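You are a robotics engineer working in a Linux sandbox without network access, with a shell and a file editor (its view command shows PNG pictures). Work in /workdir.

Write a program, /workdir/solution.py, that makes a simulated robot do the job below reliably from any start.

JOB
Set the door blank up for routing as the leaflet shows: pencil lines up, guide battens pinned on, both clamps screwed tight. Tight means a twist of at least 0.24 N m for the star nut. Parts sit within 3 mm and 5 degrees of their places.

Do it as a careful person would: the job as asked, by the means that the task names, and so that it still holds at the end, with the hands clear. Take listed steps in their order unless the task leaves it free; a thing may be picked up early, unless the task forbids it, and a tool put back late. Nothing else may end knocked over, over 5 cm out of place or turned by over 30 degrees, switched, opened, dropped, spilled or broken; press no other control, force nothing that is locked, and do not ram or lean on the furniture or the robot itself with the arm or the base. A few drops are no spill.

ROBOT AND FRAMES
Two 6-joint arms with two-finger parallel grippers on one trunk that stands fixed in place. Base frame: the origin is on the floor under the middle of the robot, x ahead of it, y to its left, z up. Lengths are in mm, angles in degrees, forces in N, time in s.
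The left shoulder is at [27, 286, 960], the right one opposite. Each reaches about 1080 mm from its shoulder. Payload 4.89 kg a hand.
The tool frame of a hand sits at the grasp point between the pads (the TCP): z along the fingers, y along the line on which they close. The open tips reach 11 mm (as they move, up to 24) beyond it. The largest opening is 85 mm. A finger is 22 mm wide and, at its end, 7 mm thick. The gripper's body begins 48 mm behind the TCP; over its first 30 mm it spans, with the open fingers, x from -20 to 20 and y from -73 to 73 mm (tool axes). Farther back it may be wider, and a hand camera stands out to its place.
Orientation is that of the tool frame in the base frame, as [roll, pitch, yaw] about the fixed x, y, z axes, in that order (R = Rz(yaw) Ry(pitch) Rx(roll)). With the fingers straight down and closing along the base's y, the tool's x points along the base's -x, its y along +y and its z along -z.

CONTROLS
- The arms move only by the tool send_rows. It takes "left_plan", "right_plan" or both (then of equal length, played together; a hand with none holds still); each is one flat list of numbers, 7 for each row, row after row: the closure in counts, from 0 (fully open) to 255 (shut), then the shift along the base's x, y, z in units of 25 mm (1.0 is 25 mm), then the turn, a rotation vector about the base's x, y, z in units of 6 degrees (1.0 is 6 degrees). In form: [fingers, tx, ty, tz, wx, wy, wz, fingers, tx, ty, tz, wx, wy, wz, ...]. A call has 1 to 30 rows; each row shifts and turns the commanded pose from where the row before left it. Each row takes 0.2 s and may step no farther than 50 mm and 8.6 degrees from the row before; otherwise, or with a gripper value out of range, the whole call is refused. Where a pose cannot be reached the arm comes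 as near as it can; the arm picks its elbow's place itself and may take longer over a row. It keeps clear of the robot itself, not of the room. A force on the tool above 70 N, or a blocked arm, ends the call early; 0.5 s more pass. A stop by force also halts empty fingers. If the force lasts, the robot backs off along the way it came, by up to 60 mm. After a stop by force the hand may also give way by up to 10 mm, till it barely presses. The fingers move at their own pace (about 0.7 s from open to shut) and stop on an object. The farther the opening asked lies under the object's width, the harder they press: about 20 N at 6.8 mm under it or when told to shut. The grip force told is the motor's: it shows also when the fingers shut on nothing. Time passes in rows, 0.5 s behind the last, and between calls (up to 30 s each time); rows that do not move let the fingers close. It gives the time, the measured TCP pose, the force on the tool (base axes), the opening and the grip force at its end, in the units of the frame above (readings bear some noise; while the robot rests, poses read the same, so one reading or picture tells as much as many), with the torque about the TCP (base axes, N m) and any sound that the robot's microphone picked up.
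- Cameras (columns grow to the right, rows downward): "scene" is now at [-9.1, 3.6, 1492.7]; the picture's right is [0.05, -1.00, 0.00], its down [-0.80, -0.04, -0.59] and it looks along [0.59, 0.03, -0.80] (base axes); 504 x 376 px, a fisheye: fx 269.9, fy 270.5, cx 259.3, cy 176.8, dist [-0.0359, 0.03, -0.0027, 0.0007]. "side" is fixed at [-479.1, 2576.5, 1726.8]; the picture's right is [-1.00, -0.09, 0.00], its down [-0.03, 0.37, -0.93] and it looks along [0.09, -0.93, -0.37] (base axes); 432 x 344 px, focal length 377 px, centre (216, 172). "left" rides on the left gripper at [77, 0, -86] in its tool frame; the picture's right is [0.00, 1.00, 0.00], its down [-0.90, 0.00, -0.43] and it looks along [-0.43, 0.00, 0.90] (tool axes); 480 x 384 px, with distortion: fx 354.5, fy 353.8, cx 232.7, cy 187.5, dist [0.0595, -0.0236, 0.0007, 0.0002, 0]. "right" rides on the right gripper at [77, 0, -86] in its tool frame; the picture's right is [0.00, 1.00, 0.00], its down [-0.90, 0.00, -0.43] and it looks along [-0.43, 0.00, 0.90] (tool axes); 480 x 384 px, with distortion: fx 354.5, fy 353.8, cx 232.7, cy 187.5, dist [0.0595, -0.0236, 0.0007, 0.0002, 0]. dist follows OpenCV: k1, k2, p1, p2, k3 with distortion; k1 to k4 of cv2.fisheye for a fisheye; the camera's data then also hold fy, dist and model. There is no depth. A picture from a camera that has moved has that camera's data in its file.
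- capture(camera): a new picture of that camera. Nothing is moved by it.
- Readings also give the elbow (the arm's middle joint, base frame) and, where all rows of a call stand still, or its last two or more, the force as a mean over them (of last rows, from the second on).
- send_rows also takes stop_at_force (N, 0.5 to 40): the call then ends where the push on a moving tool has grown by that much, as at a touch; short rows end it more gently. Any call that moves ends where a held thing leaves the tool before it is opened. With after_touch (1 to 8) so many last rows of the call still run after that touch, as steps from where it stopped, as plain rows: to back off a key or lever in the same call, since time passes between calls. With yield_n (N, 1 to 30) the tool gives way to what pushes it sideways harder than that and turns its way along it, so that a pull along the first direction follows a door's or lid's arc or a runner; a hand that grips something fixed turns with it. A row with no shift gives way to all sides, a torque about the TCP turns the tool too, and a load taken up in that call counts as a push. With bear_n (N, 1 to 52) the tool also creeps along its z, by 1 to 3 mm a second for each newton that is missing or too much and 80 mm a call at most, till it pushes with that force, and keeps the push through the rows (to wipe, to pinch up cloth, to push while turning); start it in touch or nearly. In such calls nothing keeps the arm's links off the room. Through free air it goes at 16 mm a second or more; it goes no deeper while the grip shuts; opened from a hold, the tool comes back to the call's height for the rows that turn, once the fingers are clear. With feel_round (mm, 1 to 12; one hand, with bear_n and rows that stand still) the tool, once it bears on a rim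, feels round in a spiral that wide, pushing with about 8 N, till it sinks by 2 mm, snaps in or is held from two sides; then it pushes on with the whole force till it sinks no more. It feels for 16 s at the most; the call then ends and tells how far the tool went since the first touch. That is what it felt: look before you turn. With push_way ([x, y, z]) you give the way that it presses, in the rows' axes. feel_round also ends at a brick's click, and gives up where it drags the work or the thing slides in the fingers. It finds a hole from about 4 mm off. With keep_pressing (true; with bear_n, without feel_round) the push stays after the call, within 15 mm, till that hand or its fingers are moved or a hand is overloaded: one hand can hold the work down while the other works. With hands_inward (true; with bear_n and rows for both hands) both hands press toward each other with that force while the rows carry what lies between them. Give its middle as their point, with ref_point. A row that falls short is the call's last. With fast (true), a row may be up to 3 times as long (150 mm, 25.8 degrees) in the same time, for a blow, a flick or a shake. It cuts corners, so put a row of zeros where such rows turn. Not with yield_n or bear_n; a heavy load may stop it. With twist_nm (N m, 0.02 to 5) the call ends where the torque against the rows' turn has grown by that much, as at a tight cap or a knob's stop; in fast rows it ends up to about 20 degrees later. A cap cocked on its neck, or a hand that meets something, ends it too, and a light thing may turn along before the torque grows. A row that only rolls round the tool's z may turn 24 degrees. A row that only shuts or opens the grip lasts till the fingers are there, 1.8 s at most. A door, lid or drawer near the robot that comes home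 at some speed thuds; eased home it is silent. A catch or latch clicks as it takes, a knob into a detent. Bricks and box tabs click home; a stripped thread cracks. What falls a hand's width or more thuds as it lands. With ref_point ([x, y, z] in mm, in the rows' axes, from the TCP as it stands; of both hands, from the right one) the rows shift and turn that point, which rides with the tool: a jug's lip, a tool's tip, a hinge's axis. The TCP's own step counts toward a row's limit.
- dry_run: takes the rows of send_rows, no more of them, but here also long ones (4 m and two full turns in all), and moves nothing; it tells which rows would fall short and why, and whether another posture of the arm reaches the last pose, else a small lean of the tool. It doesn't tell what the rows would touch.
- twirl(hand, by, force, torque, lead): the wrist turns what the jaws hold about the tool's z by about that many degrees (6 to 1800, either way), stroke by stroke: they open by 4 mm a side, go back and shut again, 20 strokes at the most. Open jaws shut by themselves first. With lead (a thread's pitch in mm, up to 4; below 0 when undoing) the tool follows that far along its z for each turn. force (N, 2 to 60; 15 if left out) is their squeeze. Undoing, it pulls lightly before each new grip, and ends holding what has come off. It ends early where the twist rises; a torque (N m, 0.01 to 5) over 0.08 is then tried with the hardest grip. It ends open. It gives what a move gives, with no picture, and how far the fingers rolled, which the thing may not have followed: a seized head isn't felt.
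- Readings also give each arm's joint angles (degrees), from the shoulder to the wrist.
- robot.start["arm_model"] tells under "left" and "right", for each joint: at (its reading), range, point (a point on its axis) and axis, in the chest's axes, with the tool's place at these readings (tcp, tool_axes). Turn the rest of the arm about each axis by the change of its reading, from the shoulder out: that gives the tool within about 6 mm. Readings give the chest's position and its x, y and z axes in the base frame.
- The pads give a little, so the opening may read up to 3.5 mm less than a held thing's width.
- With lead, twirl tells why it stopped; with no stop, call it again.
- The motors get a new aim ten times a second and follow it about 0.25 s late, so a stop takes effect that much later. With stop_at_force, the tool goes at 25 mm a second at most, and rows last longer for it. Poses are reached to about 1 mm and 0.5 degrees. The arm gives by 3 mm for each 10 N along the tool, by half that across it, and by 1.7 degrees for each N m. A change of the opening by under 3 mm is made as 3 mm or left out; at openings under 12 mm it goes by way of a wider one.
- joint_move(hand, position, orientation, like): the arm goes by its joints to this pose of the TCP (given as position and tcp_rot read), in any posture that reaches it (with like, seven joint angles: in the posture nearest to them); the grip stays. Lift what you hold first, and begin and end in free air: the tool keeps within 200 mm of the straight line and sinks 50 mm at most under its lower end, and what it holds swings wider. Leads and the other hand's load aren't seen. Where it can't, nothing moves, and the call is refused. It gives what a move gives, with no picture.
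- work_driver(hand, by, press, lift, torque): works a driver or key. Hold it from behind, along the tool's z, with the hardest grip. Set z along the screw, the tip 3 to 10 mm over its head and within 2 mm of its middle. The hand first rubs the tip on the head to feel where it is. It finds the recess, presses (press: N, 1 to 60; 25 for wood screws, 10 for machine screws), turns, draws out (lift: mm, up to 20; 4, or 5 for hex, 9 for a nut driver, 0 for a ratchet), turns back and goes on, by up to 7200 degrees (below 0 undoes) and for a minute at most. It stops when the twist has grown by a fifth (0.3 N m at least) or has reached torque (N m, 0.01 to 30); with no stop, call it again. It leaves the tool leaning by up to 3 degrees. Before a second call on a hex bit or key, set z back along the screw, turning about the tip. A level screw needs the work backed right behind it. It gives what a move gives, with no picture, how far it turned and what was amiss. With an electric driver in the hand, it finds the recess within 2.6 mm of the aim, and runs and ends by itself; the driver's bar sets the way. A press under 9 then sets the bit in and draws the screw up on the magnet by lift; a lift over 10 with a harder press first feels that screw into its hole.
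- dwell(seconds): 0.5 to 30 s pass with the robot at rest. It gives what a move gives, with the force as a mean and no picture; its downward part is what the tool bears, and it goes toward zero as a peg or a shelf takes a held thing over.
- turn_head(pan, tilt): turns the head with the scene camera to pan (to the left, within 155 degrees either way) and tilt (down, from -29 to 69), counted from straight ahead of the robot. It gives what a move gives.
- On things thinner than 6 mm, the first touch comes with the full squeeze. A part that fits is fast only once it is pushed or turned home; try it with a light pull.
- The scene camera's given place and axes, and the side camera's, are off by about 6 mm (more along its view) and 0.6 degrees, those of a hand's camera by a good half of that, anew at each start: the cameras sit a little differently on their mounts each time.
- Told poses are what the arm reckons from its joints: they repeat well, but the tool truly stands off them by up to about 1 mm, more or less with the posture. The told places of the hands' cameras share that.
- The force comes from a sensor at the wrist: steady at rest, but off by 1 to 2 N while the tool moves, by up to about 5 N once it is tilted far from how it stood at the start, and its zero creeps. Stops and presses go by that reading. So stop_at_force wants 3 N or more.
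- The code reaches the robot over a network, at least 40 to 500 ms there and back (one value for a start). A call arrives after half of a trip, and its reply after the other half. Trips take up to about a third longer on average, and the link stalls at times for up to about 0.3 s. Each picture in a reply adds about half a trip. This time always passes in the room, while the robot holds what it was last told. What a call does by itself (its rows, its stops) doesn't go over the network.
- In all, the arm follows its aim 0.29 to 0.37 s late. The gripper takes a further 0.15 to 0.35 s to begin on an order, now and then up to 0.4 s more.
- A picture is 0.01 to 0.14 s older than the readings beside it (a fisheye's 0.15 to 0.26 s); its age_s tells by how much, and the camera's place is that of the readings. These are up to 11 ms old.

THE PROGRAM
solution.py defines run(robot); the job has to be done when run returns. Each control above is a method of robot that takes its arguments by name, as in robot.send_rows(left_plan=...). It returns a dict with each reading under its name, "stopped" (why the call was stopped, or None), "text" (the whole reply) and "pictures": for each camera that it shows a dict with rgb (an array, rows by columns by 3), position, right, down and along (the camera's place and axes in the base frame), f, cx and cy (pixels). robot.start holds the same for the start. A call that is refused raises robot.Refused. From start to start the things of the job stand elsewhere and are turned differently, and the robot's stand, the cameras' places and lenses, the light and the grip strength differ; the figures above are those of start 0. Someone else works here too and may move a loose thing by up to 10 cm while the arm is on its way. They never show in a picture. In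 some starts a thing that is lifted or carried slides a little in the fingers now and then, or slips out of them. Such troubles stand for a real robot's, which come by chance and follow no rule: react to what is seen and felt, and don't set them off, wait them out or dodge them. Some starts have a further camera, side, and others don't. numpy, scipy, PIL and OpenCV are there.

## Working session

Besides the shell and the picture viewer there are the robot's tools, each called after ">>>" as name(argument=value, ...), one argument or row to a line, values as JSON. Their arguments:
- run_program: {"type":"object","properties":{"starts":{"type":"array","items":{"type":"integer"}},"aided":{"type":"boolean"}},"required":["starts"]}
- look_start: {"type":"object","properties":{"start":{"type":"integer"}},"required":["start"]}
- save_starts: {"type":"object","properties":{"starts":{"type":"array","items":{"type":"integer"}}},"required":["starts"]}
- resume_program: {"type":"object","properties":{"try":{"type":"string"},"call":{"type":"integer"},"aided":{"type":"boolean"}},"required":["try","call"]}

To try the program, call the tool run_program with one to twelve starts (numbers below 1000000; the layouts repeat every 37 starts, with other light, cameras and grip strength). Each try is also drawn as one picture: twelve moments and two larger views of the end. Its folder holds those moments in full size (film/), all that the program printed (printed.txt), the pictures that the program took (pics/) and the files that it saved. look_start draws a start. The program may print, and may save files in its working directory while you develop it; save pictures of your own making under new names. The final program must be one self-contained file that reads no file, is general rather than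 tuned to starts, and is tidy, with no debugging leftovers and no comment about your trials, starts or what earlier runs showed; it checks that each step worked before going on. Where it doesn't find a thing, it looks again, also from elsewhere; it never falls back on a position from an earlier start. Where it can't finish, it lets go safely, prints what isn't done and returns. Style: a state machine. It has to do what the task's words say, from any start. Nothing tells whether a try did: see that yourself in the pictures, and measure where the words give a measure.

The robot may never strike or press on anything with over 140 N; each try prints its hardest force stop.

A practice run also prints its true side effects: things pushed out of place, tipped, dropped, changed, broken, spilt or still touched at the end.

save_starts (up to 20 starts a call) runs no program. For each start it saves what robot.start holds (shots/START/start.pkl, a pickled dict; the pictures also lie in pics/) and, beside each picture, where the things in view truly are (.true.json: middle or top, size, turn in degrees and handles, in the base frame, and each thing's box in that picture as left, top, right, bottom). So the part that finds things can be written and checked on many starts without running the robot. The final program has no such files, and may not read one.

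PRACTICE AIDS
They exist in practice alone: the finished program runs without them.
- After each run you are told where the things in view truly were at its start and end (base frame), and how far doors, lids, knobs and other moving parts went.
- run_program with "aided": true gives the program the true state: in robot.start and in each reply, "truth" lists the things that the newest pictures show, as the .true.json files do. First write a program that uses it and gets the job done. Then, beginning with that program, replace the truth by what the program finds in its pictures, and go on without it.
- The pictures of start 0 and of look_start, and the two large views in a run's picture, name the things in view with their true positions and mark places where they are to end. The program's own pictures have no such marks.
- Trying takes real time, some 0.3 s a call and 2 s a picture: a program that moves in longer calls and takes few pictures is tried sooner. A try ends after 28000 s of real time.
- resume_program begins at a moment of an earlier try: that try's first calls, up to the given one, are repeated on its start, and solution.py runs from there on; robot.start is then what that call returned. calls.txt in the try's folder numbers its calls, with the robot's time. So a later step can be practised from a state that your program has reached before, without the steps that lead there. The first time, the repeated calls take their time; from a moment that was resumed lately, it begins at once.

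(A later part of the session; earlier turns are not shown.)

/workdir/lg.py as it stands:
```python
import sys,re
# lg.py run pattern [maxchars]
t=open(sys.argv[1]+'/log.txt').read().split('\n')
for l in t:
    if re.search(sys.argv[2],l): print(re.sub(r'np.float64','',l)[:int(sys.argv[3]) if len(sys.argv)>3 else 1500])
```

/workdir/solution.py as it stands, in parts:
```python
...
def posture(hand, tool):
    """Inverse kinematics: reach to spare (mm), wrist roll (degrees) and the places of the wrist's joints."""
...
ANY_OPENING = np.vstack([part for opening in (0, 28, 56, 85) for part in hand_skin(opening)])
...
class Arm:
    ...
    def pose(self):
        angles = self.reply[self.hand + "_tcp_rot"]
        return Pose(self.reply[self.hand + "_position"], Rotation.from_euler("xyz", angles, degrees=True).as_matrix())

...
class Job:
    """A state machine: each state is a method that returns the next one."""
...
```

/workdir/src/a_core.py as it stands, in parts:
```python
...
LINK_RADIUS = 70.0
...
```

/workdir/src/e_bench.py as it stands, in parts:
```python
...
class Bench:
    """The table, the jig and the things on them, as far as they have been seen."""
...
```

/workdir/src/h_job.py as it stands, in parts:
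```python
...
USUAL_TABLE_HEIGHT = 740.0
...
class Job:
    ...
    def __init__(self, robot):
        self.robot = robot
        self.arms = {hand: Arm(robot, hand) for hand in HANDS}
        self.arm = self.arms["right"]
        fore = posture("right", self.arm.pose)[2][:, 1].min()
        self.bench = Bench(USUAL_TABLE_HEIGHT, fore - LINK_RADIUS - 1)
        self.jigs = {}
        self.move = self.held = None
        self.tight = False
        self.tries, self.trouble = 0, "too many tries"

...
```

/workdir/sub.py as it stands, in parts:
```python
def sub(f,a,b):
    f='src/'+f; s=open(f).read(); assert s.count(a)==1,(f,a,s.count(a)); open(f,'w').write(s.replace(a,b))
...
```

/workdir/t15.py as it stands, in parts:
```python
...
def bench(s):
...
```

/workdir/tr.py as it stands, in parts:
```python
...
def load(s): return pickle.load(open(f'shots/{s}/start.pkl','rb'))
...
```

```bash
cd /workdir && cat dev.py | head -80; cat > t32.py <<'E'
import pickle,glob,numpy as np
from solution import *
for s in range(37):
    try: st=pickle.load(open(f'shots/{s}/start.pkl','rb'))
    except Exception as e: print(s,'none'); continue
    class R: start=st
    j=Job(R)
    a=j.arms['right']; l=j.arms['left']
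    print(s,a.pose.p,posture('right',a.pose)[2][:,1],round(j.bench.wall),a.pose(ANY_OPENING)[:,1].min().round(),l.pose.p, st['right_elbow'])
E
python3 t32.py
```

```text
import pickle,glob
for _f in sorted(glob.glob('src/[a-g]_*.py')): exec(compile(open(_f).read(),_f,'exec'))
np.set_printoptions(precision=2,suppress=True,linewidth=170)
class FakeArm:
    def __init__(s,p,mount=None): s.pose=Pose(*p['tcp']); s.opening=p.get('opening',85.2); s.mount=mount or MOUNT; s.hand=p['cam']
def mkview(p,mount=None):
    v=View(p,FakeArm(p,mount or (Pose(*p['mount']) if 'mount' in p else None))); v.truth=p.get('truth'); return v
def overlay(v,items,f=3,others=(),mask=False):
    im=cv2.resize(v.rgb.astype(np.uint8)[:,:,::-1],None,fx=f,fy=f,interpolation=cv2.INTER_CUBIC)
    if mask:
        cs,_=cv2.findContours(cv2.resize(v.hidden.astype(np.uint8),None,fx=f,fy=f,interpolation=0),0,2); cv2.drawContours(im,cs,-1,(255,0,255),1)
    for sh,pose in items:
        t=Trace(v,sh,pose,others)
        for u in t.pixels: cv2.circle(im,tuple(((u+.5)*f-.5).round().astype(int)),1,(0,255,0),-1)
    return im[::-1,::-1].copy()
def grid(ims,name,cols):
    H=max(o.shape[0] for o in ims);W=max(o.shape[1] for o in ims)
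    ims=[cv2.copyMakeBorder(o,0,H-o.shape[0],0,W-o.shape[1],0) for o in ims]
    while len(ims)%cols: ims.append(ims[0]*0)
    cv2.imwrite(name,np.vstack([np.hstack(ims[i:i+cols]) for i in range(0,len(ims),cols)]))
def shots(run):
    import os
    S=pickle.load(open(run+'/shots.pkl','rb'))
    if 'rgb' in S[0]: return S
    F=[f for f in sorted(glob.glob(run+'/pics/*.png'),key=lambda f:int(os.path.basename(f).split('_')[0])) if int(os.path.basename(f).split('_')[0])>0 and ('left' in f or 'right' in f)]
    for s,f in zip(S,F[len(F)-len(S):]): s['rgb']=cv2.imread(f)[:,:,::-1].copy()
    return S
NAMES={'door blank':DOOR,'backing strip':STRIP,'long guide batten':LONG,'short guide batten':SHORT,'guide pin':PIN,'clamp bar':BAR,'star nut':NUT,'guide pin block':BLOCK}
def centre(t): return t.pose((0,0,-6)) if t.kind is PIN else t.pose((0,0,t.kind.size[2]/2))
def alltruth(V):
    T=[]
    for v in V:
        for t in (v.truth or []):
            if t['name'] in NAMES and not any(u['name']==t['name'] and norm(np.array(u['centre'])-t['centre'])<4 for u in T): T.append(t)
    return T
def compare(things,T):
    out=[];used=set()
    for t in T:
        c=[(norm(centre(u)-t['centre']),i) for i,u in enumerate(things) if u.kind is NAMES[t['name']]]
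        d,i=min(c,default=(99,-1))
        if d>8: out.append('MISS %s %s'%(t['name'],t['centre']))
        else:
            used.add(i)
            if d>1.6: out.append('off %s %s'%(t['name'],(centre(things[i])-t['centre']).round(1)))
    return out+['EXTRA %s'%u for i,u in enumerate(things) if i not in used]
def mapimg(b):
    h=Relief(b).layers[1]; im=cv2.applyColorMap(np.clip(np.sqrt(h)*15,0,255).astype(np.uint8),cv2.COLORMAP_TURBO); im[:,int(b.wall-MAP_CORNER[1])]=255; im[int(b.front-MAP_CORNER[0])]=255
    return cv2.resize(im[200:950,100:1650][::-1,::-1],None,fx=.5,fy=.5,interpolation=cv2.INTER_AREA)
import zlib
KINDS={k.name:k for k in ORDER+(BLOCK,REST)}
def load_bench(run,d=None,call=None):
    SN,maps=pickle.loads(zlib.decompress(open(run+'/snaps.pkl','rb').read()))
    d=d or SN[call]
    b=Bench(d['table'],d['wall']); b.front=d['front']; b.jig=Pose(*d['jig'])
    for n,p,s in d['things']:
        t=Thing(KINDS[n],Pose(*p)); t.seat=None if s is None else t.kind.seats[s]; b.things.append(t)
    b.clutter,b.backdrop=maps[0].astype(np.float32),maps[1]
    return b
0 [ 562.8 -424.9 1114.1] [-519.7  -397.65 -425.32] -591 -500.0 [ 535.7  165.2 1105.4] [56.1, -412.1, 1385.0]
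1 [ 285.6 -548.6 1073.4] [-523.4  -461.35 -548.6 ] -620 -624.0 [ 658.6  241.6 1085.1] [-64.9, -182.0, 1288.9]
2 [ 519.7 -209.4 1056.8] [-350.82 -225.47 -209.4 ] -422 -284.0 [ 632.9  310.  1036.4] [64.1, -412.1, 1385.0]
3 [ 633.1 -204.6 1031.6] [-344.21 -218.43 -204.6 ] -415 -280.0 [ 613.9  221.7 1083.9] [174.8, -397.0, 1368.0]
4 [ 558.9 -322.9 1122. ] [-442.1  -315.45 -322.9 ] -513 -398.0 [ 541.1  148.4 1069.1] [59.2, -413.0, 1384.9]
5 [ 530.2 -181.2 1106.8] [-326.85 -202.7  -181.62] -398 -256.0 [ 634.7  223.1 1032.7] [76.9, -409.0, 1385.1]
6 [ 685.6 -384.9 1065.3] [-494.07 -368.66 -384.48] -565 -460.0 [ 642.2  232.1 1097.4] [184.0, -433.0, 1365.9]
7 [ 525.2 -195.4 1117.3] [-339.17 -214.37 -195.82] -410 -271.0 [ 507.9  237.9 1102.7] [66.1, -412.1, 1385.0]
8 [ 474.2 -298.3 1124. ] [-422.58 -295.64 -298.72] -494 -373.0 [ 658.   253.2 1016.1] [-21.1, -411.1, 1376.9]
9 [ 502.7 -247.9 1124.3] [-383.26 -256.7  -248.32] -454 -323.0 [ 637.6  248.3 1072.8] [23.1, -416.0, 1383.0]
10 [ 595.  -303.5 1096.1] [-427.15 -300.22 -303.5 ] -498 -379.0 [ 679.4  236.7 1025.2] [101.9, -414.0, 1383.0]
11 [ 569.4 -268.4 1031.5] [-398.76 -271.84 -268.4 ] -470 -343.0 [ 656.8  210.  1051.7] [97.9, -412.0, 1383.0]
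12 [ 635.  -392.5 1017.4] [-498.35 -373.55 -392.08] -569 -467.0 [ 533.   173.1 1104.4] [144.9, -428.8, 1376.0]
13 [ 600.  -191.4 1106.8] [-333.48 -208.31 -191.4 ] -404 -266.0 [ 595.9  344.9 1091.6] [137.0, -400.1, 1377.1]
14 [ 624.5 -340.9 1102.4] [-457.5  -331.11 -340.9 ] -528 -416.0 [ 527.5  190.4 1089.7] [124.0, -418.9, 1380.0]
15 [ 501.2 -250.4 1101.8] [-385.29 -258.68 -250.82] -456 -326.0 [ 522.7  203.6 1100. ] [22.0, -416.0, 1383.0]
16 [ 689.8 -353.5 1064.4] [-468.63 -342.36 -353.08] -540 -428.0 [ 510.1  232.1 1107.1] [190.9, -427.1, 1364.1]
17 [ 623.1 -345.  1049.7] [-460.74 -334.45 -345.  ] -532 -420.0 [ 580.   254.8 1056.2] [129.9, -420.0, 1378.9]
18 [ 655.7 -439.5 1049.2] [-536.59 -413.84 -439.5 ] -608 -514.0 [ 558.   229.5 1099.1] [156.0, -438.1, 1374.0]
19 [ 670.9 -277.7 1014.7] [-406.4  -279.41 -278.12] -477 -353.0 [ 609.5  177.8 1061.3] [195.0, -411.0, 1362.9]
20 [ 648.7 -305.2 1094.6] [-428.86 -301.93 -305.2 ] -500 -380.0 [ 575.5  238.9 1101. ] [155.0, -416.0, 1374.2]
21 [ 517.2 -307.3 1103.1] [-429.47 -302.61 -307.3 ] -500 -382.0 [ 527.   192.6 1112.7] [20.8, -410.8, 1382.9]
22 [ 677.4 -410.7 1022. ] [-514.85 -390.47 -410.7 ] -586 -486.0 [ 623.8  181.6 1035.9] [183.0, -438.0, 1366.0]
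23 [ 515.8 -219.2 1124.1] [-359.48 -233.76 -219.62] -430 -294.0 [ 527.4  191.5 1061.6] [46.9, -414.9, 1384.9]
24 [ 527.1 -190.5 1121.1] [-334.94 -210.36 -190.92] -406 -266.0 [ 533.5  172.3 1046.9] [69.9, -411.1, 1385.1]
25 [ 520.5 -206.9 1106.7] [-349.06 -223.79 -207.32] -420 -282.0 [ 525.1  198.3 1088.8] [57.9, -413.0, 1385.0]
26 [ 647.5 -404.9 1081.1] [-508.97 -384.61 -404.9 ] -580 -480.0 [ 533.6  172.7 1098.7] [143.9, -430.1, 1377.0]
27 [ 622.1 -251.9 1108.1] [-384.68 -257.91 -251.9 ] -456 -327.0 [ 588.2  249.7 1052. ] [139.9, -408.0, 1377.0]
28 [ 502.8 -247.9 1066.4] [-382.92 -256.37 -247.9 ] -454 -323.0 [ 578.8  213.2 1093.1] [29.9, -414.8, 1384.1]
29 [ 687.8 -314.5 1059.1] [-436.81 -309.94 -314.5 ] -508 -390.0 [ 520.6  208.3 1027.5] [195.1, -419.0, 1362.9]
30 [ 487.5 -276.3 1112.3] [-405.53 -278.56 -276.3 ] -477 -351.0 [ 545.6  128.6 1048.5] [-1.1, -414.0, 1381.1]
31 [ 274.6 -561.  1048.3] [-524.69 -470.54 -561.  ] -632 -636.0 [ 531.1  179.6 1123.5] [-50.1, -169.9, 1286.0]
32 [ 604.3 -312.8 1023.5] [-434.7  -307.85 -312.8 ] -506 -388.0 [ 611.9  174.6 1029.1] [124.0, -415.9, 1380.0]
33 [ 515.  -219.9 1080.9] [-360.07 -234.32 -220.32] -431 -295.0 [ 541.5  143.4 1060.2] [50.0, -413.9, 1384.9]
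34 [ 643.9 -262.2 1038.8] [-393.15 -266.25 -262.2 ] -464 -337.0 [ 538.6  261.  1104.6] [168.1, -409.0, 1371.0]
35 [ 575.6 -404.6 1113.7] [-505.09 -381.52 -404.6 ] -576 -480.0 [ 612.6  237.4 1056.8] [69.1, -415.1, 1385.2]
36 [ 612.2 -315.1 1094.3] [-436.63 -309.8  -315.1 ] -508 -390.0 [ 539.5  151.7 1064.2] [117.2, -416.1, 1381.0]
```

```bash
cd /workdir && cat > t33.py <<'E'
import pickle,glob,numpy as np,json
from solution import *
for s in (0,1,31,18):
    st=pickle.load(open(f'shots/{s}/start.pkl','rb'))
    print(s,st['right_position'],st['right_tcp_rot'],st['right_joint angles'],st['right_elbow'],st['left_joint angles'],st['chest position'])
st=pickle.load(open(f'shots/1/start.pkl','rb'))
print(st['arm_model']['right'])
E
python3 t33.py; ls shots/1 shots/1/pics shots | head -70
```

```text
0 [562.8, -424.9, 1114.1] [179.9, 0.0, 180.0] [-16.0, -0.8, 0.0, 95.1, 94.2, 90.0, -16.0] [56.1, -412.1, 1385.0] [13.8, 4.4, 0.0, 91.0, 95.4, 90.0, 13.8] [-0.2, -0.0, 959.9]
1 [285.6, -548.6, 1073.4] [180.0, 0.0, 180.0] [-60.7, -39.2, 0.0, 125.4, 86.2, 90.0, -60.7] [-64.9, -182.0, 1288.9] [4.2, 16.4, 0.0, 79.6, 96.0, 90.0, 4.2] [0.0, 0.1, 960.0]
31 [274.6, -561.0, 1048.3] [180.0, 0.0, -180.0] [-64.8, -40.0, 0.0, 129.3, 89.4, 90.0, -64.8] [-50.1, -169.9, 1286.0] [12.4, 2.7, 0.0, 90.0, 92.7, 90.0, 12.4] [-0.2, 0.0, 959.9]
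18 [655.7, -439.5, 1049.2] [-180.0, 0.0, -180.0] [-14.9, 13.3, 0.0, 88.8, 102.1, 90.0, -14.9] [156.0, -438.1, 1374.0] [6.4, 3.6, 0.0, 92.7, 96.3, 90.0, 6.4] [-0.2, -0.0, 960.1]
{'at': [-60.72, -39.2, 0.0, 125.42, 86.23, 89.99, -60.72], 'range': [[-170.0, 170.0], [-95.0, 112.0], [0.0, 0.0], [2.0, 164.0], [-66.0, 273.0], [-170.0, 170.0], [-175.0, 175.0]], 'point': [[60.0, -420.0, 0.0], [180.4, -352.5, 0.0], [180.4, -352.5, 0.0], [-65.3, -182.3, 329.3], [126.0, -523.4, 355.2], [236.8, -461.3, 355.2], [285.7, -548.6, 255.2]], 'axis': [[0.0, 0.0, 1.0], [0.8723, 0.489, 0.0], [0.0, 0.0, 0.0], [0.8723, 0.489, 0.0], [-0.8723, -0.489, 0.0], [-0.489, 0.8723, -0.0001], [0.0003, 0.0, -1.0]], 'slides': [False, False, False, False, False, False, False], 'tcp': [285.8, -548.6, 113.2], 'tool_axes': [[-1.0, 0.0001, -0.0003], [0.0001, 1.0, 0.0], [0.0003, 0.0, -1.0]]}
shots:
0
1
10
11
12
13
14
15
16
17
18
19
2
20
21
22
23
24
25
26
27
28
29
3
30
31
32
33
34
35
36
4
5
6
7
8
9

shots/1:
pics
start.pkl

shots/1/pics:
000_left.json
000_left.png
000_left.true.json
000_right.json
000_right.png
000_right.true.json
000_scene.json
000_scene.png
000_scene.true.json
000_side.json
000_side.png
000_side.true.json
```

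>>> look_start(
  start=1,
)

```text
clock: 0.0
left_position: [658.6, 241.6, 1085.1]
left_tcp_rot: [-180.0, 0.1, -180.0]
left_contact_force: [0.0, 0.0, 0.0]
left_torque: [0.0, 0.0, 0.0]
left_gripper_width: 85.1
left_grasp_force: 0.1
left_joint angles: [4.2, 16.4, 0.0, 79.6, 96.0, 90.0, 4.2]
left_elbow: [178.9, 403.8, 1367.9]
right_position: [285.6, -548.6, 1073.4]
right_tcp_rot: [180.0, 0.0, 180.0]
right_contact_force: [0.0, 0.0, 0.0]
right_torque: [0.0, 0.0, 0.0]
right_gripper_width: 85.1
right_grasp_force: 0.0
right_joint angles: [-60.7, -39.2, 0.0, 125.4, 86.2, 90.0, -60.7]
right_elbow: [-64.9, -182.0, 1288.9]
chest position: [0.0, 0.1, 960.0]
chest axes: [[1.0, -0.0004, 0.0], [0.0004, 1.0, 0.0], [0.0, 0.0, 1.0]]
head pan, tilt: [-8.8, 44.6]
pictures: runs/019_start1/pics/000_scene.png, runs/019_start1/pics/000_right.png, runs/019_start1/pics/000_left.png, runs/019_start1/pics/000_side.png
```

View /workdir/runs/019_start1/pics/000_side.png

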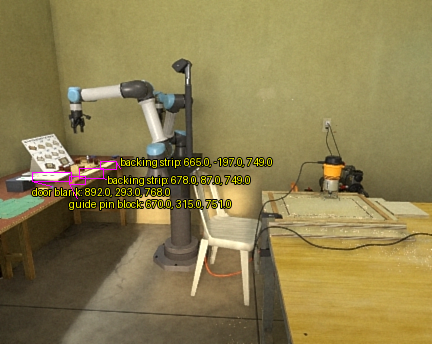

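View /workdir/runs/019_start1/pics/000_scene.png

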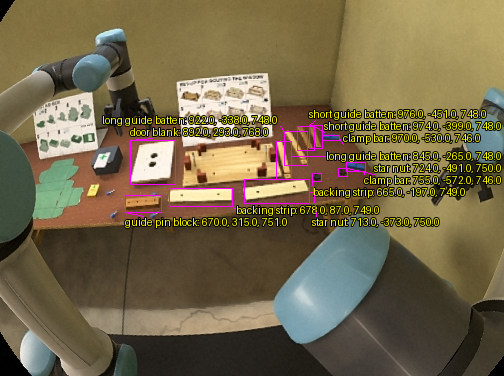

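```bash
cd /workdir && cat sub.py && cat > e1.py <<'E'
from sub import *
sub('h_job.py','''        fore = posture("right", self.arm.pose)[2][:, 1].min()
        self.bench = Bench(USUAL_TABLE_HEIGHT, fore - LINK_RADIUS - 1)
''','''        links, hand = posture("right", self.arm.pose)[2], self.arm.pose(ANY_OPENING)
        self.bench = Bench(USUAL_TABLE_HEIGHT, min(links[:, 1].min() - LINK_RADIUS - 1, hand[:, 1].min() - 13))
''')
E
python3 e1.py; for s in 2 4 7 8 9 10 15; do echo == $s $(grep -o INDUCED runs/018_start$s/log.txt | wc -l); done; python3 lg.py runs/018_start2 'INDUCED|SETBACK' 1300
```

```text
def sub(f,a,b):
    f='src/'+f; s=open(f).read(); assert s.count(a)==1,(f,a,s.count(a)); open(f,'w').write(s.replace(a,b))
def between(f,a,b,new):
    f='src/'+f; s=open(f).read(); i=s.index(a); j=s.index(b,i) if b else len(s); open(f,'w').write(s[:i]+new+s[j:])
== 2 6
== 4 3
== 7 2
== 8 11
== 9 8
== 10 9
== 15 1
[choose@33] right backing strip at (661.1, -195.7, 739.9; yaw 96.65, lean 0.00) [96.65 -0. 0. ] cost 0.4 (57.0, 0.0, 0.0; yaw 90.00, lean 0.00); [approach] #15; #16; backing strip at (661.2, -195.6, 739.5; yaw 96.68, lean 0.00) [0.36 0.25 -0.26] [96.68 -0. 0. ] 74.00; [grasp] at [-0.1 -0.4 0.2][-0.06 -0.31 0.12]; width 56.00 [-0.4 0.4 1. ]; [carry] #17; in hand [-0. 0.1 -0.2][0.05 0.36 -0.13] 1.00; INDUCED 5 20; SETBACK the right arm was stopped on its way: None; [recover] FELL (769.7, -121.3, 864.3; yaw 93.37, lean 0.22); [check] #18; #19; SIGHT backing strip (689.8, -178.1, 740.1; yaw 95.47, lean 0.00) [0.91]; 
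[choose@142] right long batten at (850.9, -269.7, 739.8; yaw 171.20, lean 0.00) [-8.8 -0. 0. ] cost 3.6 None; [approach] #48; #49; long batten at (851.2, -269.9, 739.6; yaw 171.23, lean 0.00) [0.33 0.2 0.07] [-8.77 -0. 0. ] 42.00; [grasp] at [-0.2 0.2 0.1][0. -0. -0.33]; width 24.00 [-0.1 0.6 0.3]; [lay_down] INDUCED 21 25; SETBACK the right arm was stopped on its way: None; [recover] FELL (666.5, -40.0, 761.0; yaw 90.00, lean 0.10); [check] #50; #51; SIGHT long batten (664.4, -38.6, 740.1; yaw 89.76, lean 0.00) [1.]; 
[choose@208] right short batten at (926.5, -553.5, 739.9; yaw 37.47, lean 0.00) [37.47 -15. -7. ] cost 6.9 None; [approach] #66; #67; short batten at (926.9, -553.5, 739.4; yaw 37.46, lean 0.00) [0.12 0.36 -0.09] [37.46 -15. -7. ] 32.00; [grasp] at [-0.2 -0.2 -0.1][0.26 -0.18 -0.08]; width 25.00 [-0.2 0.1 1.2]; [lay_down] INDUCED 23 29; SETBACK the right arm was stopped on its way: None; [recover] FELL (664.8, -41.0, 772.4; yaw 89.75, lean 0.36); [check] #68; #69; SIGHT short batten (715.8, -38.0, 740.1; yaw 76.65, lean 13.46) [0.8]; SIGHT long batten [-0.2 -0.2 -0.7][0.1 -0.7 0.04] [0.96]; 
[choose@264] left guide pin at (744.6, 335.9, 747.2; yaw 60.91, lean 90.00) [60.91 -45. 0. ] cost 0.0 (73.0, -108.0, 46.0; yaw 0.00, lean 0.00); [approach] #79; #80; guide pin at (744.8, 336.0, 747.1; yaw 61.35, lean 90.00) [0.05 0.07 -0.01] [61.35 -45. 0. ] 32; [grasp] at [0.1 -0.2 0.1][-0.11 0.22 0.3 ]; width 14.10 [-1.5 -0.4 0.1]; [carry] INDUCED 23 32; SETBACK the left arm was stopped on its way: None; [recover] FELL (909.4, -136.7, 889.6; yaw -18.22, lean 1.82); [check] #81; #82; SIGHT guide pin [-125.9 39. -9.1][63.97 72.52 -63.97] [0.26 0.25 0.23 0.64]; SIGHT long batten [0.4 0.3 -0.5][0.26 0.52 -0. ] [1.]; SIGHT short batten [-0.8 0.8 1.6][1.31 1.83 -0.49] [0.88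]; 
[choose@307] left guide pin at (756.4, 441.7, 747.0; yaw -24.46, lean 90.00) [-24.46 -38. -0. ] cost 1.4 (73.0, 108.0, 46.0; yaw 0.00, lean 0.00); [approach] #89; #90; guide pin at (756.9, 442.2, 747.1; yaw -25.97, lean 90.00) [-0.06 -0.04 0.04] [-25.97 -38. -0. ] 32; [grasp] at [0.3 -0. -0. ][0.09 0.18 -0.13]; width 14.10 [0.5 1.3 -0.1]; [carry] INDUCED 2 20; SETBACK the left arm was stopped on its way: None; [recover] FELL (786.5, 369.9, 837.1; yaw -25.59, lean 72.60); [check] #91; #92; SIGHT guide pin (793.3, 413.9, 746.9; yaw 143.19, lean 90.00) [0.68]; 
[choose@350] left guide pin at (771.5, 173.4, 747.0; yaw -3.87, lean 90.00) [-93.87 -0. 0. ] cost 5.6 None; [approach] #99; #100; guide pin at (771.7, 174.3, 747.1; yaw -6.31, lean 90.00) [0.14 0.19 0.1 ] [-96.31 -0. 0. ] 32; [grasp] at [-0. -0.2 -0.3][0.13 0.29 0.01]; width 14.10 [0.2 0. 0.7]; [lay_down] INDUCED 18 22; SETBACK the left arm was stopped on its way: None; [recover] FELL (666.3, -40.1, 767.4; yaw 44.80, lean 89.80); [check] #101; #102; SIGHT guide pin (661.1, -38.3, 746.9; yaw 87.17, lean 90.00) [0.55]; SIGHT long batten [0. -0. -1.][-0.29 -0.13 -0.27] [0.99]; 
[choose@393] SETBACK no grip was found for a guide pin; [recover] 
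[choose@411] left guide pin at (784.2, -110.7, 795.4; yaw 104.15, lean 116.00) [-75.85 -4. 0. ] cost 6.3 None; [approach] #117; #118; SETBACK the guide pin has moved; [recover] 
[choose@417] SETBACK no grip was found for a guide pin; [recover] 
[choose@436] SETBACK no grip was found for a guide pin; [recover] 
[choose@466] right guide pin at (784.5, -110.9, 794.9; yaw 105.22, lean 116.00) [105.22 4. 0. ] cost 6.4 None; [approach] #140; SETBACK no grip was found for a guide pin; [recover] 
[choose@486] SETBACK no grip was found for a guide pin; [give_up] [park] [report]
```

```bash
cd /workdir && ls runs | tr '\n' ' '; for r in runs/0{09,10,11,12,13,14,15,16,17}_*; do [ -f $r/log.txt ] && python3 - $r <<'E'
import sys,re
t=open(sys.argv[1]+'/log.txt').read()
for l in t.split('\n'):
    if 'slipped out' in l and 'INDUCED' not in l:
        i=l.index('slipped out'); st=re.findall(r'\[(\w+)\]',l[:i])[-1]
        print(sys.argv[1][5:],l[:60].split(' at ')[0],st,l[i+12:i+260].replace('[recover]','').replace('[check]',''))
E
done
```

```text
003_start0 004_start0 005_start0 006_start0 006_start13 007_start0 008_start0 009_start0 010_start0 011_start0 012_start11 012_start12 012_start17 012_start22 012_start24 012_start26 012_start28 012_start29 012_start3 012_start33 012_start5 012_start6 013_start11 013_start12 013_start17 013_start22 013_start24 013_start26 013_start28 013_start29 013_start3 013_start33 013_start5 013_start6 014_start11 014_start33 014_start40 014_start42 014_start49 014_start54 014_start59 014_start6 014_start61 014_start66 015_start66 016_start59 017_start59 018_start1 018_start10 018_start15 018_start2 018_start4 018_start7 018_start8 018_start9 019_start1 013_start26 [choose@127] right long batten grasp   [retrieve] FELL [855.89 -274.95 770.91]; #45; #46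; 
014_start11 [choose@48] right backing strip seat   FELL (894.4, -39.3, 771.7; yaw 89.67, lean 0.25);  #24; #25; CHECK backing strip [-0.4 0.1 -0.9][0.05 0.31 -0.02] 1.00; 
014_start40 [choose@388] right clamp bar grasp   FELL (770.8, -522.1, 769.6; yaw -64.60, lean 0.10);  #114; #115; LOCATED (778.8, -515.7, 740.2; yaw 105.11, lean 0.00) 0.93; 
014_start42 [choose@357] right short batten grasp   FELL (838.8, -146.7, 819.5; yaw -0.10, lean 3.71);  #106; #107; CHECK short batten [-0.7 0.8 7.3][-0.4 0.16 -0.28] 0.93; 
014_start66 [choose@33] right backing strip grasp   FELL (639.5, 89.6, 769.1; yaw 82.20, lean 0.41);  #17; #18; LOCATED (639.4, 89.1, 740.0; yaw 82.13, lean 0.00) 0.99; 
```

```bash
cd /workdir && for r in runs/0{12,13,14,15,16,17}_*; do [ -f $r/log.txt ] && python3 - $r <<'E'
import sys,re
t=open(sys.argv[1]+'/log.txt').read()
for l in t.split('\n'):
    if 'FELL' in l and 'INDUCED' not in l:
        i=l.index('FELL'); st=re.findall(r'\[(\w+)\]',l[:i])[-2:]
        print(sys.argv[1][5:],l[:60].split(' at ')[0],st,l[i-70:i+200].replace('[recover]','').replace('[check]',''))
E
done; ls runs/014_start42; head -30 runs/014_start42/calls.txt | cut -c1-200
```

```text
013_start11 [choose@33] right backing strip ['recover', 'retrieve'] ool; the commanded pose is now the measured one;  [retrieve] FELL [893.98 -39.33 807.99]; #18; #19; [give_up] [finish]
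013_start26 [choose@127] right long batten ['recover', 'retrieve']  0.2 -0.1]; SETBACK the long batten slipped out;  [retrieve] FELL [855.89 -274.95 770.91]; #45; #46; 
014_start11 [choose@33] right backing strip ['carry', 'recover']  left the tool; the commanded pose is now the measured one;  FELL (709.4, -155.6, 866.2; yaw 97.48, lean 0.34);  #18; #19; LOCATED (674.2, -182.1, 740.6; yaw 112.41, lean 0.00) 0.94; 
014_start11 [choose@48] right backing strip ['seat', 'recover'] .41] [-0.5 0.6 0.7]; SETBACK the backing strip slipped out;  FELL (894.4, -39.3, 771.7; yaw 89.67, lean 0.25);  #24; #25; CHECK backing strip [-0.4 0.1 -0.9][0.05 0.31 -0.02] 1.00; 
014_start11 [choose@404] right star nut ['lay_down', 'recover']  left the tool; the commanded pose is now the measured one;  FELL (665.4, -40.1, 760.4; yaw 0.20, lean 0.30);  #121; #122; LOCATED (670.4, -82.4, 740.6; yaw 64.55, lean 0.00) 0.90; 
014_start40 [choose@209] left guide pin ['carry', 'recover']  left the tool; the commanded pose is now the measured one;  FELL (732.7, 453.4, 872.5; yaw -29.80, lean 81.80);  #68; #69; LOCATED (761.5, 469.1, 747.8; yaw 151.51, lean 90.00) 0.65; 
014_start40 [choose@248] left guide pin ['carry', 'recover']  left the tool; the commanded pose is now the measured one;  FELL (781.0, 398.6, 837.4; yaw 112.19, lean 71.80);  #78; #79; LOCATED (779.1, 412.1, 747.7; yaw 129.05, lean 90.00) 0.60; 
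014_start40 [choose@388] right clamp bar ['grasp', 'recover'] dth 24.20 [0.1 1.2 0.9]; SETBACK the clamp bar slipped out;  FELL (770.8, -522.1, 769.6; yaw -64.60, lean 0.10);  #114; #115; LOCATED (778.8, -515.7, 740.2; yaw 105.11, lean 0.00) 0.93; 
014_start42 [choose@142] right long batten ['lay_down', 'recover']  left the tool; the commanded pose is now the measured one;  FELL (861.1, -105.2, 865.1; yaw 88.10, lean 0.10);  #49; #50; LOCATED (955.0, -93.5, 778.4; yaw 63.45, lean 19.36) 0.90; 
014_start42 [choose@357] right short batten ['grasp', 'recover'] 23.90 [0.3 -0.9 0.7]; SETBACK the short batten slipped out;  FELL (838.8, -146.7, 819.5; yaw -0.10, lean 3.71);  #106; #107; CHECK short batten [-0.7 0.8 7.3][-0.4 0.16 -0.28] 0.93; 
014_start66 [choose@33] right backing strip ['grasp', 'recover'] .20 [-0.2 -0.8 1.3]; SETBACK the backing strip slipped out;  FELL (639.5, 89.6, 769.1; yaw 82.20, lean 0.41);  #17; #18; LOCATED (639.4, 89.1, 740.0; yaw 82.13, lean 0.00) 0.99; 
calls.txt
film
film.png
log.txt
pics
printed.txt
shots.pkl
snaps.pkl
solution.py
1 2.3 s send_rows
2 5.1 s send_rows
3 5.4 s capture
4 8.3 s send_rows
5 8.5 s capture
6 10.6 s send_rows
7 10.8 s capture
8 13.3 s send_rows
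9 13.6 s capture
10 16.1 s send_rows
11 16.4 s capture
12 19.2 s send_rows
13 21.9 s send_rows
14 22.1 s capture
15 24.2 s send_rows
16 24.4 s capture
17 26.9 s send_rows
18 27.2 s capture
19 29.7 s send_rows
20 29.9 s capture
21 35.6 s send_rows
22 35.8 s capture
23 39.9 s send_rows
24 40.3 s capture
25 46.3 s send_rows
26 46.5 s capture
27 51.6 s send_rows
28 55.6 s send_rows
29 55.9 s capture
30 59.9 s send_rows
```

```bash
cd /workdir && for s in 4 7 10 15; do echo == $s; python3 lg.py runs/018_start$s 'INDUCED|SETBACK' 2000 | sed -e 's/\[approach\].*\[\(carry\|lay_down\)\]/.. [\1]/' | cut -c1-520 | head -16; done; cat show.py
```

```text
== 4
[choose@83] left door blank at (965.7, 344.8, 762.1; yaw 2.70, lean 0.00) [92.7 -0. 0. ] cost 0.2 (0.0, 0.0, 18.0; yaw 90.00, lean 0.00); .. [carry] #31; in hand [-0. -0.1 -5.8][0.19 0.07 0.02] 1.00; INDUCED 5 27; SETBACK the left arm was stopped on its way: None; [recover] FELL (929.9, 307.6, 912.0; yaw -7.98, lean 0.20); [check] #32; #33; SIGHT door blank (941.6, 347.2, 761.6; yaw 3.04, lean 0.00) [1.]; 
[choose@122] right long batten at (772.7, -298.3, 739.8; yaw 0.72, lean 0.00) [0.72 15. 0. ] cost 1.5 (73.0, 0.0, 30.0; yaw 90.00, lean 0.00); .. [carry] #43; in hand [-0.1 0.2 0.2][0.21 -0.12 0.18] 0.96; INDUCED 15 23; SETBACK the right arm was stopped on its way: None; [recover] FELL (909.8, 9.3, 866.1; yaw 89.98, lean 0.21); [check] #44; #45; SIGHT long batten [-21.9 -36.5 -0.8][0.04 1.07 -11.03] [0.49 0.88]; 
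[choose@162] right long batten at (862.1, -247.0, 740.0; yaw 2.04, lean 0.00) [2.04 -0. 0. ] cost 0.5 (-73.0, 0.0, 30.0; yaw 90.00, lean 0.00); .. [carry] #55; in hand [-0.2 -0.1 0.4][-0.11 -0.13 -0.09] 0.95; INDUCED 12 22; SETBACK the right arm was stopped on its way: None; [recover] FELL (783.2, -18.3, 866.1; yaw 79.11, lean 0.07); [check] #56; #57; SIGHT long batten [0.5 -0.6 -1.6][3.56 1.14 -0.16] [0.47 0.4 ]; #58; #59; SIGHT long batten [1. -0.5 -6.4][0.21 -0.25 -0.05] [0.48 0.47]; #60; #61; SIGHT long batten 
[choose@188] [search] #62; #63; #64; #65; #66; #67; #68; #69; 740.42 -611.00 596.00 16; SETBACK a long batten was not found; [recover] 
[choose@206] [search] #70; #71; #72; #73; #74; #75; #76; #77; 740.42 -611.00 596.00 16; SETBACK a long batten was not found; [give_up] [park] [report]
== 7
[choose@82] left door blank at (849.9, 301.0, 762.6; yaw 12.66, lean 0.00) [-77.34 -0. 0. ] cost 0.2 (0.0, 0.0, 18.0; yaw 90.00, lean 0.00); .. [carry] #31; in hand [0. -0.1 -0.1][-0.12 0.21 0.13] 1.00; INDUCED 1 21; SETBACK the left arm was stopped on its way: None; [recover] FELL (849.2, 286.7, 866.2; yaw -163.97, lean 0.18); [check] #32; #33; SIGHT door blank (851.4, 300.5, 762.7; yaw 12.16, lean 0.00) [1.]; 
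[choose@122] right long batten at (832.8, -326.4, 740.7; yaw 179.21, lean 0.00) [-0.79 -0. 0. ] cost 2.3 (73.0, 0.0, 30.0; yaw 90.00, lean 0.00); .. [carry] #43; in hand [0.3 0.9 1.1][-0.03 -0.87 0.57] 0.96; INDUCED 16 22; SETBACK the right arm was stopped on its way: None; [recover] FELL (910.5, -41.0, 820.7; yaw 90.16, lean 0.25); [check] #44; #45; SIGHT long batten [-43.4 -12.5 6.9][0.15 4.01 -2.79] [0.42 0.69]; 
[choose@174] right long batten at (912.0, -40.3, 786.4; yaw 89.45, lean 2.60) [89.47 10.59 -0.17] cost 0.9 (73.0, 0.0, 30.0; yaw 90.00, lean 0.00); .. [lay_down] [inspect] #61; #62; 
[choose@202] right long batten at (666.4, -41.2, 740.8; yaw 90.00, lean 0.00) [90. 8. 0.] cost 1.2 (73.0, 0.0, 30.0; yaw 90.00, lean 0.00); .. [lay_down] [inspect] #67; #68; 
[choose@222] right long batten at (666.3, -41.0, 740.8; yaw 90.00, lean 0.00) [90. 15. 0.] cost 1.4 (73.0, 0.0, 30.0; yaw 90.00, lean 0.00); .. [lay_down] [inspect] #75; #76; 
[choose@272] right long batten at (915.7, -41.9, 793.6; yaw 89.98, lean 12.32) [89.98 -0.37 -12.32] cost 1.4 (73.0, 0.0, 30.0; yaw 90.00, lean 0.00); .. [carry] #86; in hand [2.1 -2.4 -10.9][-4.41 -0.18 -0.64] 0.48; [seat] #87; in hand [-0.2 -2.1 -10.9][-4.2 -0.14 0.27] 0.48; jig [-0.2 -0.1 -0.1][0. 0. 0.] 0.91; 0.50 False [0.2 0.3 7.7][-0.1 -0.29 -0.06] [0.3 0.3 0.2]; felt None [0.5 -0.1 6.2][0.2 -0.1 0.19] [-0.3 2.5 4.8]; 0.50 False [-0.1 0.3 4.9][0.2 0.1 0.24] [0.3 1. 0.8]; felt None [1.1 0.2 4.6][-0.1 0. -0.28]
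[choose@315] right long batten at (880.3, -278.4, 740.5; yaw 2.21, lean 0.00) [2.21 15. -0. ] cost 2.4 (73.0, 0.0, 30.0; yaw 90.00, lean 0.00); .. [lay_down] [inspect] #106; #107; 
[choose@361] right long batten at (666.2, -41.1, 740.8; yaw 90.00, lean 0.00) [90. -0. 0.] cost 1.4 (73.0, 0.0, 30.0; yaw 90.00, lean 0.00); .. [lay_down] [inspect] #117; #118; 
== 10
[choose@82] left door blank at (849.8, 275.2, 762.6; yaw -0.07, lean 0.00) [-90.07 -0. 0. ] cost 0.2 (0.0, 0.0, 18.0; yaw 90.00, lean 0.00); .. [carry] #31; in hand [0. 0.4 -0. ][0.05 0.02 -0.02] 1.00; INDUCED 14 23; SETBACK the left arm was stopped on its way: None; [recover] FELL (833.2, -36.2, 865.3; yaw -90.32, lean 0.09); [check] #32; #33; SIGHT door blank [-14.8 67.1 34.1][-5.22 -22.29 150.31] [0.24 0.93]; 
[choose@167] right short batten at (976.2, -415.7, 739.9; yaw 27.22, lean 0.00) [27.22 -0. 0. ] cost 0.5 (0.0, 108.0, 30.0; yaw 0.00, lean 0.00); .. [carry] #57; in hand [0.1 0.2 -0.3][0.09 -0.28 -0.01] 1.00; INDUCED 7 27; SETBACK the right arm was stopped on its way: None; [recover] FELL (933.5, -258.8, 866.4; yaw 18.29, lean 0.11); [check] #58; #59; SIGHT short batten (956.9, -364.2, 740.3; yaw 26.64, lean 0.00) [0.96]; 
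[choose@208] right short batten at (695.3, -487.8, 740.5; yaw 93.06, lean 0.00) [-86.94 -0. 0. ] cost 1.2 (0.0, -108.0, 30.0; yaw 0.00, lean 0.00); .. [carry] #69; in hand [0.1 -0.6 -0.5][-0.16 0.06 0.04] 0.88; INDUCED 13 22; SETBACK the right arm was stopped on its way: None; [recover] FELL (833.4, -165.1, 865.1; yaw -3.56, lean 0.08); [check] #70; #71; SIGHT short batten [0.2 -0.3 -4.3][0.48 -2.27 0.2 ] [0.58 0.54]; #72; #73; SIGHT short batten [0.1 0.4 -8.4][-0.09 -1.12 -0.51] [0.51 0.48]; #74; #75; SIGHT short 
[choose@261] left guide pin at (652.4, 427.6, 747.5; yaw 157.18, lean 90.00) [157.18 -45. 0. ] cost 0.5 (73.0, 108.0, 46.0; yaw 0.00, lean 0.00); .. [carry] INDUCED 10 43; SETBACK the left arm was stopped on its way: None; [recover] FELL (714.7, 323.5, 837.6; yaw 102.94, lean 64.00); [check] #84; #85; SIGHT guide pin (752.5, 338.3, 747.4; yaw 14.87, lean 90.00) [0.69]; 
[choose@317] left guide pin at (957.6, 168.2, 747.6; yaw 60.15, lean 90.00) [60.15 15. 0. ] cost 3.5 None; .. [lay_down] INDUCED 3 33; SETBACK the left arm was stopped on its way: None; [recover] FELL (916.0, 158.0, 873.2; yaw -171.79, lean 90.20); [check] #96; #97; SIGHT guide pin (881.5, 219.4, 747.6; yaw 22.94, lean 90.00) [0.6]; 
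[choose@373] left guide pin at (752.6, 338.5, 747.4; yaw 13.74, lean 90.00) [13.74 8. -0. ] cost 5.0 None; .. [lay_down] INDUCED 14 19; SETBACK the left arm was stopped on its way: None; [recover] FELL (666.1, -40.0, 768.2; yaw -134.73, lean 89.80); [check] #108; #109; SIGHT guide pin (675.2, 12.1, 747.7; yaw -74.33, lean 90.00) [0.68]; 
[choose@402] left guide pin at (665.8, -40.1, 747.6; yaw -90.00, lean 90.00) [-90. -45. 0.] cost 0.0 (-73.0, 108.0, 46.0; yaw 0.00, lean 0.00); .. [carry] SETBACK the left arm was stopped on its way: stopped in row 21 (left hand): the held thing left the tool; the commanded pose is now the measured one; [recover] FELL (738.9, 37.3, 848.3; yaw -36.50, lean 21.40); [check] #114; #115; SIGHT guide pin [-47.4 -81.3 -54.8][-14.39 89.17 14.54] [0.17 0.21 0.2 0.65]; 
[choose@457] right clamp bar at (896.6, -538.5, 740.6; yaw 99.46, lean 0.00) [-80.54 15. -0. ] cost 0.9 (0.0, 146.0, 46.0; yaw 90.00, lean 0.00); .. [carry] #126; in hand [0.1 -0.5 -0.5][-0.45 -0.04 -0.13] 0.95; INDUCED 13 32; SETBACK the right arm was stopped on its way: None; [recover] FELL (868.0, -189.9, 865.4; yaw 11.72, lean 0.24); [check] #127; #128; SIGHT clamp bar (876.9, -270.2, 740.4; yaw 170.20, lean 0.00) [0.9]; 
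[choose@517] right star nut at (814.1, -466.7, 740.6; yaw 94.60, lean 0.00) [-25.4 -0. 0. ] cost 2.0 None; .. [lay_down] INDUCED 1 24; SETBACK the right arm was stopped on its way: None; [recover] FELL (798.7, -424.2, 830.4; yaw -22.80, lean 0.42); [check] #145; #146; SIGHT star nut (849.5, -393.7, 730.5; yaw 33.18, lean 4.32) [0.85]; 
[choose@578] SETBACK no grip was found for a star nut; [recover] 
[choose@597] right star nut at (848.1, -394.1, 740.4; yaw 33.29, lean 0.00) [-26.71 -0. 0. ] cost 0.0 (0.0, -146.0, 58.0; yaw 0.00, lean 0.00); .. [carry] #166; in hand [-1.5 0.5 -8.3][2.6 4.84 0.47] 0.47; INDUCED 3 12; SETBACK the right arm was stopped on its way: None; [recover] FELL (844.2, -289.8, 834.2; yaw -16.00, lean 0.32); [check] #167; #168; SIGHT star nut (850.0, -377.4, 730.6; yaw 100.02, lean 3.56) [0.83]; SIGHT clamp bar [0. -0.9 -3.1][-9.23 -0.07 0.2 ] [1.]; 
[choose@615] SETBACK no grip was found for a star nut; [recover] 
== 15
[choose@105] right long batten at (913.2, -324.7, 741.1; yaw 6.10, lean 0.00) [6.1 8. 0. ] cost 0.8 (73.0, 0.0, 30.0; yaw 90.00, lean 0.00); [approach] #36; #37; SETBACK the long batten has moved; [recover] 
[choose@136] right long batten at (934.9, -264.5, 741.3; yaw 1.38, lean 0.00) [1.38 8. -0. ] cost 3.3 None; .. [lay_down] INDUCED 13 24; SETBACK the right arm was stopped on its way: None; [recover] FELL (675.3, -50.5, 866.1; yaw 86.56, lean 0.41); [check] #48; #49; SIGHT long batten (675.3, -50.5, 800.9; yaw 86.56, lean 0.41) [0.]; #50; #51; SIGHT long batten (733.7, -44.0, 755.0; yaw 89.11, lean 26.43) [0.52]; #52; #53; SIGHT long batten (732.8, -44.1, 759.4; yaw 88.79, lean 27.57) [0.5]; SETBACK the long batten 
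[choose@162] [search] #54; #55; #56; #57; #58; #59; #60; #61; 740.90 -659.00 596.00 16; SETBACK a long batten was not found; [recover] 
[choose@180] [search] #62; #63; #64; #65; #66; #67; #68; #69; 740.90 -659.00 596.00 16; SETBACK a long batten was not found; [give_up] [park] [report]
import sys
exec(open('dev.py').read())
def sheet(ims,name,cols=3,f=1.0):
    out=[]
    for i,im in ims:
        im=cv2.resize(im[::-1,::-1,::-1],None,fx=f,fy=f,interpolation=cv2.INTER_AREA if f<1 else cv2.INTER_CUBIC); cv2.putText(im,str(i),(5,20),0,0.6,(0,255,255),2); out.append(im)
    grid(out,name,cols)
if __name__=='__main__':
    S=shots(sys.argv[1]); idx=[i for i in eval(sys.argv[2]) if i<len(S)]
    sheet([('%d %s'%(i,S[i]['tag']),S[i]['rgb']) for i in idx],'v/a.png',int(sys.argv[3]),float(sys.argv[4]))
```

```bash
cd /workdir && for s in 8 9; do echo == $s; python3 lg.py runs/018_start$s 'INDUCED|SETBACK' 2000 | sed -e 's/ at (.*\[\(carry\|lay_down\)\]/.. [\1]/' -e 's/SETBACK the .* arm was stopped on its way: None; .recover.//' | cut -c1-300 ; done
```

```text
== 8
[choose@79] left door blank.. [carry] #31; in hand [-0. 0. -0.][-0.27 -0.22 0.12] 1.00; INDUCED 4 22;  FELL (885.6, 198.6, 866.5; yaw -149.18, lean 0.27); [check] #32; #33; SIGHT door blank (905.0, 280.3, 762.7; yaw 9.54, lean 0.00) [0.93]; 
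[choose@163] right short batten at (941.0, -483.9, 740.7; yaw 89.66, lean 0.00) [-90.34 -0. 0. ] cost 0.6 (0.0, 108.0, 30.0; yaw 0.00, lean 0.00); [approach] #55; #56; SETBACK the short batten has moved; [recover] 
[choose@169] right short batten.. [carry] #59; in hand [-0. -0.6 -0.2][-0.5 -0.11 -0.05] 0.93; INDUCED 14 27;  FELL (871.8, -81.6, 866.0; yaw -24.07, lean 0.13); [check] #60; #61; SIGHT short batten (897.0, -167.5, 801.3; yaw -73.99, lean 65.95) [0.4]; #62; #63; SIGHT short batten (873.3, -192.8, 77
[choose@214] right short batten at (873.3, -192.8, 772.2; yaw -73.65, lean 21.97) [108.31 36.04 -7.1 ] cost 3.8 (0.0, -108.0, 30.0; yaw 0.00, lean 0.00); [approach] #71; #72; SETBACK the short batten has moved; [recover] 
[choose@222] right short batten at (873.7, -192.0, 772.2; yaw -74.26, lean 21.97) [104.86 13.18 -5.89] cost 4.7 None; [approach] #73; #74; SETBACK the short batten has moved; [recover] 
[choose@230] right short batten.. [lay_down] INDUCED 4 18;  FELL (769.5, -114.8, 846.4; yaw 98.44, lean 10.85); [check] #77; #78; SIGHT short batten (794.6, -32.5, 775.2; yaw 90.03, lean 4.54) [0.3]; #79; #80; SIGHT short batten (883.2, -212.1, 767.3; yaw 108.32, lean 22.21) [0.87]; SIGHT long batte
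[choose@275] left guide pin.. [carry] INDUCED 7 31;  FELL (791.3, 244.6, 872.2; yaw -69.86, lean 63.80); [check] #90; #91; SIGHT guide pin (789.6, 266.6, 747.8; yaw -78.91, lean 90.00) [0.6]; SIGHT short batten [0. -0. -0.5][0.15 -0.04 0.37] [1.]; 
[choose@320] left guide pin.. [carry] INDUCED 10 45;  FELL (700.1, 358.0, 836.8; yaw 118.50, lean 64.80); [check] #100; #101; SIGHT guide pin (638.8, 427.4, 747.8; yaw -44.79, lean 90.00) [0.74]; 
[choose@362] left guide pin.. [lay_down] INDUCED 15 33;  FELL (695.2, 72.6, 807.8; yaw -110.29, lean 90.00); [check] #110; #111; SIGHT guide pin (725.2, 92.2, 751.9; yaw 22.60, lean 122.00) [0.83]; SIGHT long batten [-1. 0.1 0.4][0.06 0.29 0.22] [1.]; 
[choose@419] left guide pin.. [lay_down] INDUCED 15 21;  FELL (666.8, -40.1, 777.7; yaw 89.80, lean 90.10); [check] #122; #123; SIGHT guide pin (664.2, -76.5, 747.9; yaw 84.15, lean 90.00) [0.67]; 
[choose@462] right clamp bar.. [carry] #132; in hand [-0.1 -0.5 -0.3][0.28 0.16 -0.05] 0.96; INDUCED 9 34;  FELL (811.8, -272.6, 865.9; yaw -30.73, lean 0.57); [check] #133; #134; SIGHT clamp bar (831.5, -311.4, 740.1; yaw 150.21, lean 0.00) [0.93]; 
[choose@500] right clamp bar.. [carry] #144; in hand [0.1 0. -0.3][0.42 -0.19 -0.12] 0.94; INDUCED 10 17;  FELL (825.5, -212.0, 838.4; yaw 79.38, lean 0.30); [check] #145; #146; SIGHT clamp bar [-86.9 -140.3 -60.8][0. 0. -50.19] [0.41 1. ]; 
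[choose@538] right star nut.. [lay_down] INDUCED 1 15;  FELL (707.2, -303.9, 767.6; yaw 1.90, lean 0.20); [check] #156; #157; SIGHT star nut (726.4, -415.0, 738.7; yaw 3.25, lean 3.63) [0.84]; 
[choose@603] right star nut.. [lay_down] INDUCED 14 19;  FELL (666.0, -39.7, 761.7; yaw -0.16, lean 0.09); [check] #171; #172; SIGHT star nut (661.8, -106.8, 745.9; yaw 25.35, lean 45.73) [0.84]; 
== 9
[choose@33] right backing strip at (651.1, 97.8, 739.8; yaw 77.10, lean 0.00) [77.1 -0. 0. ] cost 0.4 (57.0, 0.0, 0.0; yaw 90.00, lean 0.00); [approach] #15; #16; SETBACK the backing strip has moved; [recover] 
[choose@41] right backing strip.. [carry] #20; in hand [0. 0.2 -0.3][-0.23 0.08 0.02] 1.00; INDUCED 12 18;  FELL (894.3, -39.5, 821.8; yaw 89.92, lean 0.42); [check] #21; #22; SIGHT backing strip [-13.8 -1.3 7.5][-0.21 -16.05 2.43] [0.14 0.9 ]; 
[choose@81] left backing strip.. [carry] #32; in hand [0.1 0.3 0.2][-0.04 -0.27 -0.27] 0.99; INDUCED 1 14;  FELL (678.7, -175.1, 830.2; yaw -90.67, lean 0.36); [check] #33; #34; SIGHT backing strip (646.1, -211.1, 740.3; yaw 91.34, lean 0.00) [1.]; 
[choose@124] left door blank.. [carry] #44; in hand [0.1 0.3 -0.2][-0.1 -0.1 -0.16] 1.00; INDUCED 7 23;  FELL (841.7, 119.4, 866.1; yaw -135.06, lean 0.10); [check] #45; #46; SIGHT door blank (797.3, 233.3, 782.1; yaw -135.66, lean 14.66) [0.94]; 
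[choose@185] right long batten.. [lay_down] INDUCED 14 23;  FELL (667.0, -40.7, 851.9; yaw 89.90, lean 0.22); [check] #63; #64; SIGHT long batten (693.4, -54.2, 739.7; yaw 88.67, lean 0.00) [0.94]; 
[choose@223] right short batten.. [carry] #74; in hand [0.3 -0.1 -0. ][-0.1 -0.18 -0.34] 0.99; INDUCED 8 25;  FELL (856.0, -202.7, 865.5; yaw -4.53, lean 0.30); [check] #75; #76; SIGHT short batten (856.8, -303.5, 739.6; yaw 175.22, lean 0.00) [0.97]; SIGHT long batten [1. 0.6 -1.4][0.47 -0.45 0.17]
[choose@288] right short batten.. [carry] #93; in hand [0.4 -0.1 -0.2][-0.04 -0.18 -0.27] 1.00; INDUCED 8 17;  FELL (841.8, -164.1, 865.1; yaw 0.53, lean 0.28); [check] #94; #95; SIGHT short batten [4.2 -105.3 -45.5][0. 0. 3.31] [0.74 0.97]; SIGHT long batten [1.3 -0.2 -1.8][0.57 -0.55 0.3 ] [0.99];
[choose@305] left short batten.. [lay_down] INDUCED 13 21;  FELL (666.0, -40.5, 818.7; yaw -89.70, lean 0.22); [check] #98; #99; SIGHT short batten (682.5, -31.3, 739.7; yaw 99.53, lean 0.00) [1.]; SIGHT long batten [-0.2 -0.6 -0.8][-0.15 -0.27 -0. ] [0.96]; 
[choose@561] right clamp bar.. [carry] #160; in hand [0.4 -0.2 -0.1][0.1 -0.43 -0.08] 0.95; INDUCED 9 23;  FELL (844.3, -354.8, 835.4; yaw 29.37, lean 0.28); [check] #161; #162; SIGHT clamp bar (844.1, -416.7, 739.4; yaw 16.52, lean 0.00) [1.]; 
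[choose@689] right star nut at (838.1, -186.5, 813.1; yaw -152.09, lean 7.53) [27.91 -7.02 2.71] cost 0.0 (0.0, -146.0, 58.0; yaw 0.00, lean 0.00); [approach] #188; #189; star nut at (838.1, -186.7, 813.2; yaw -151.69, lean 7.53) [-0.23 -0.22 0.12] [28.31 -7.02 2.71] 52.80; [grasp] at [0.3 0.3 -0. ]
```

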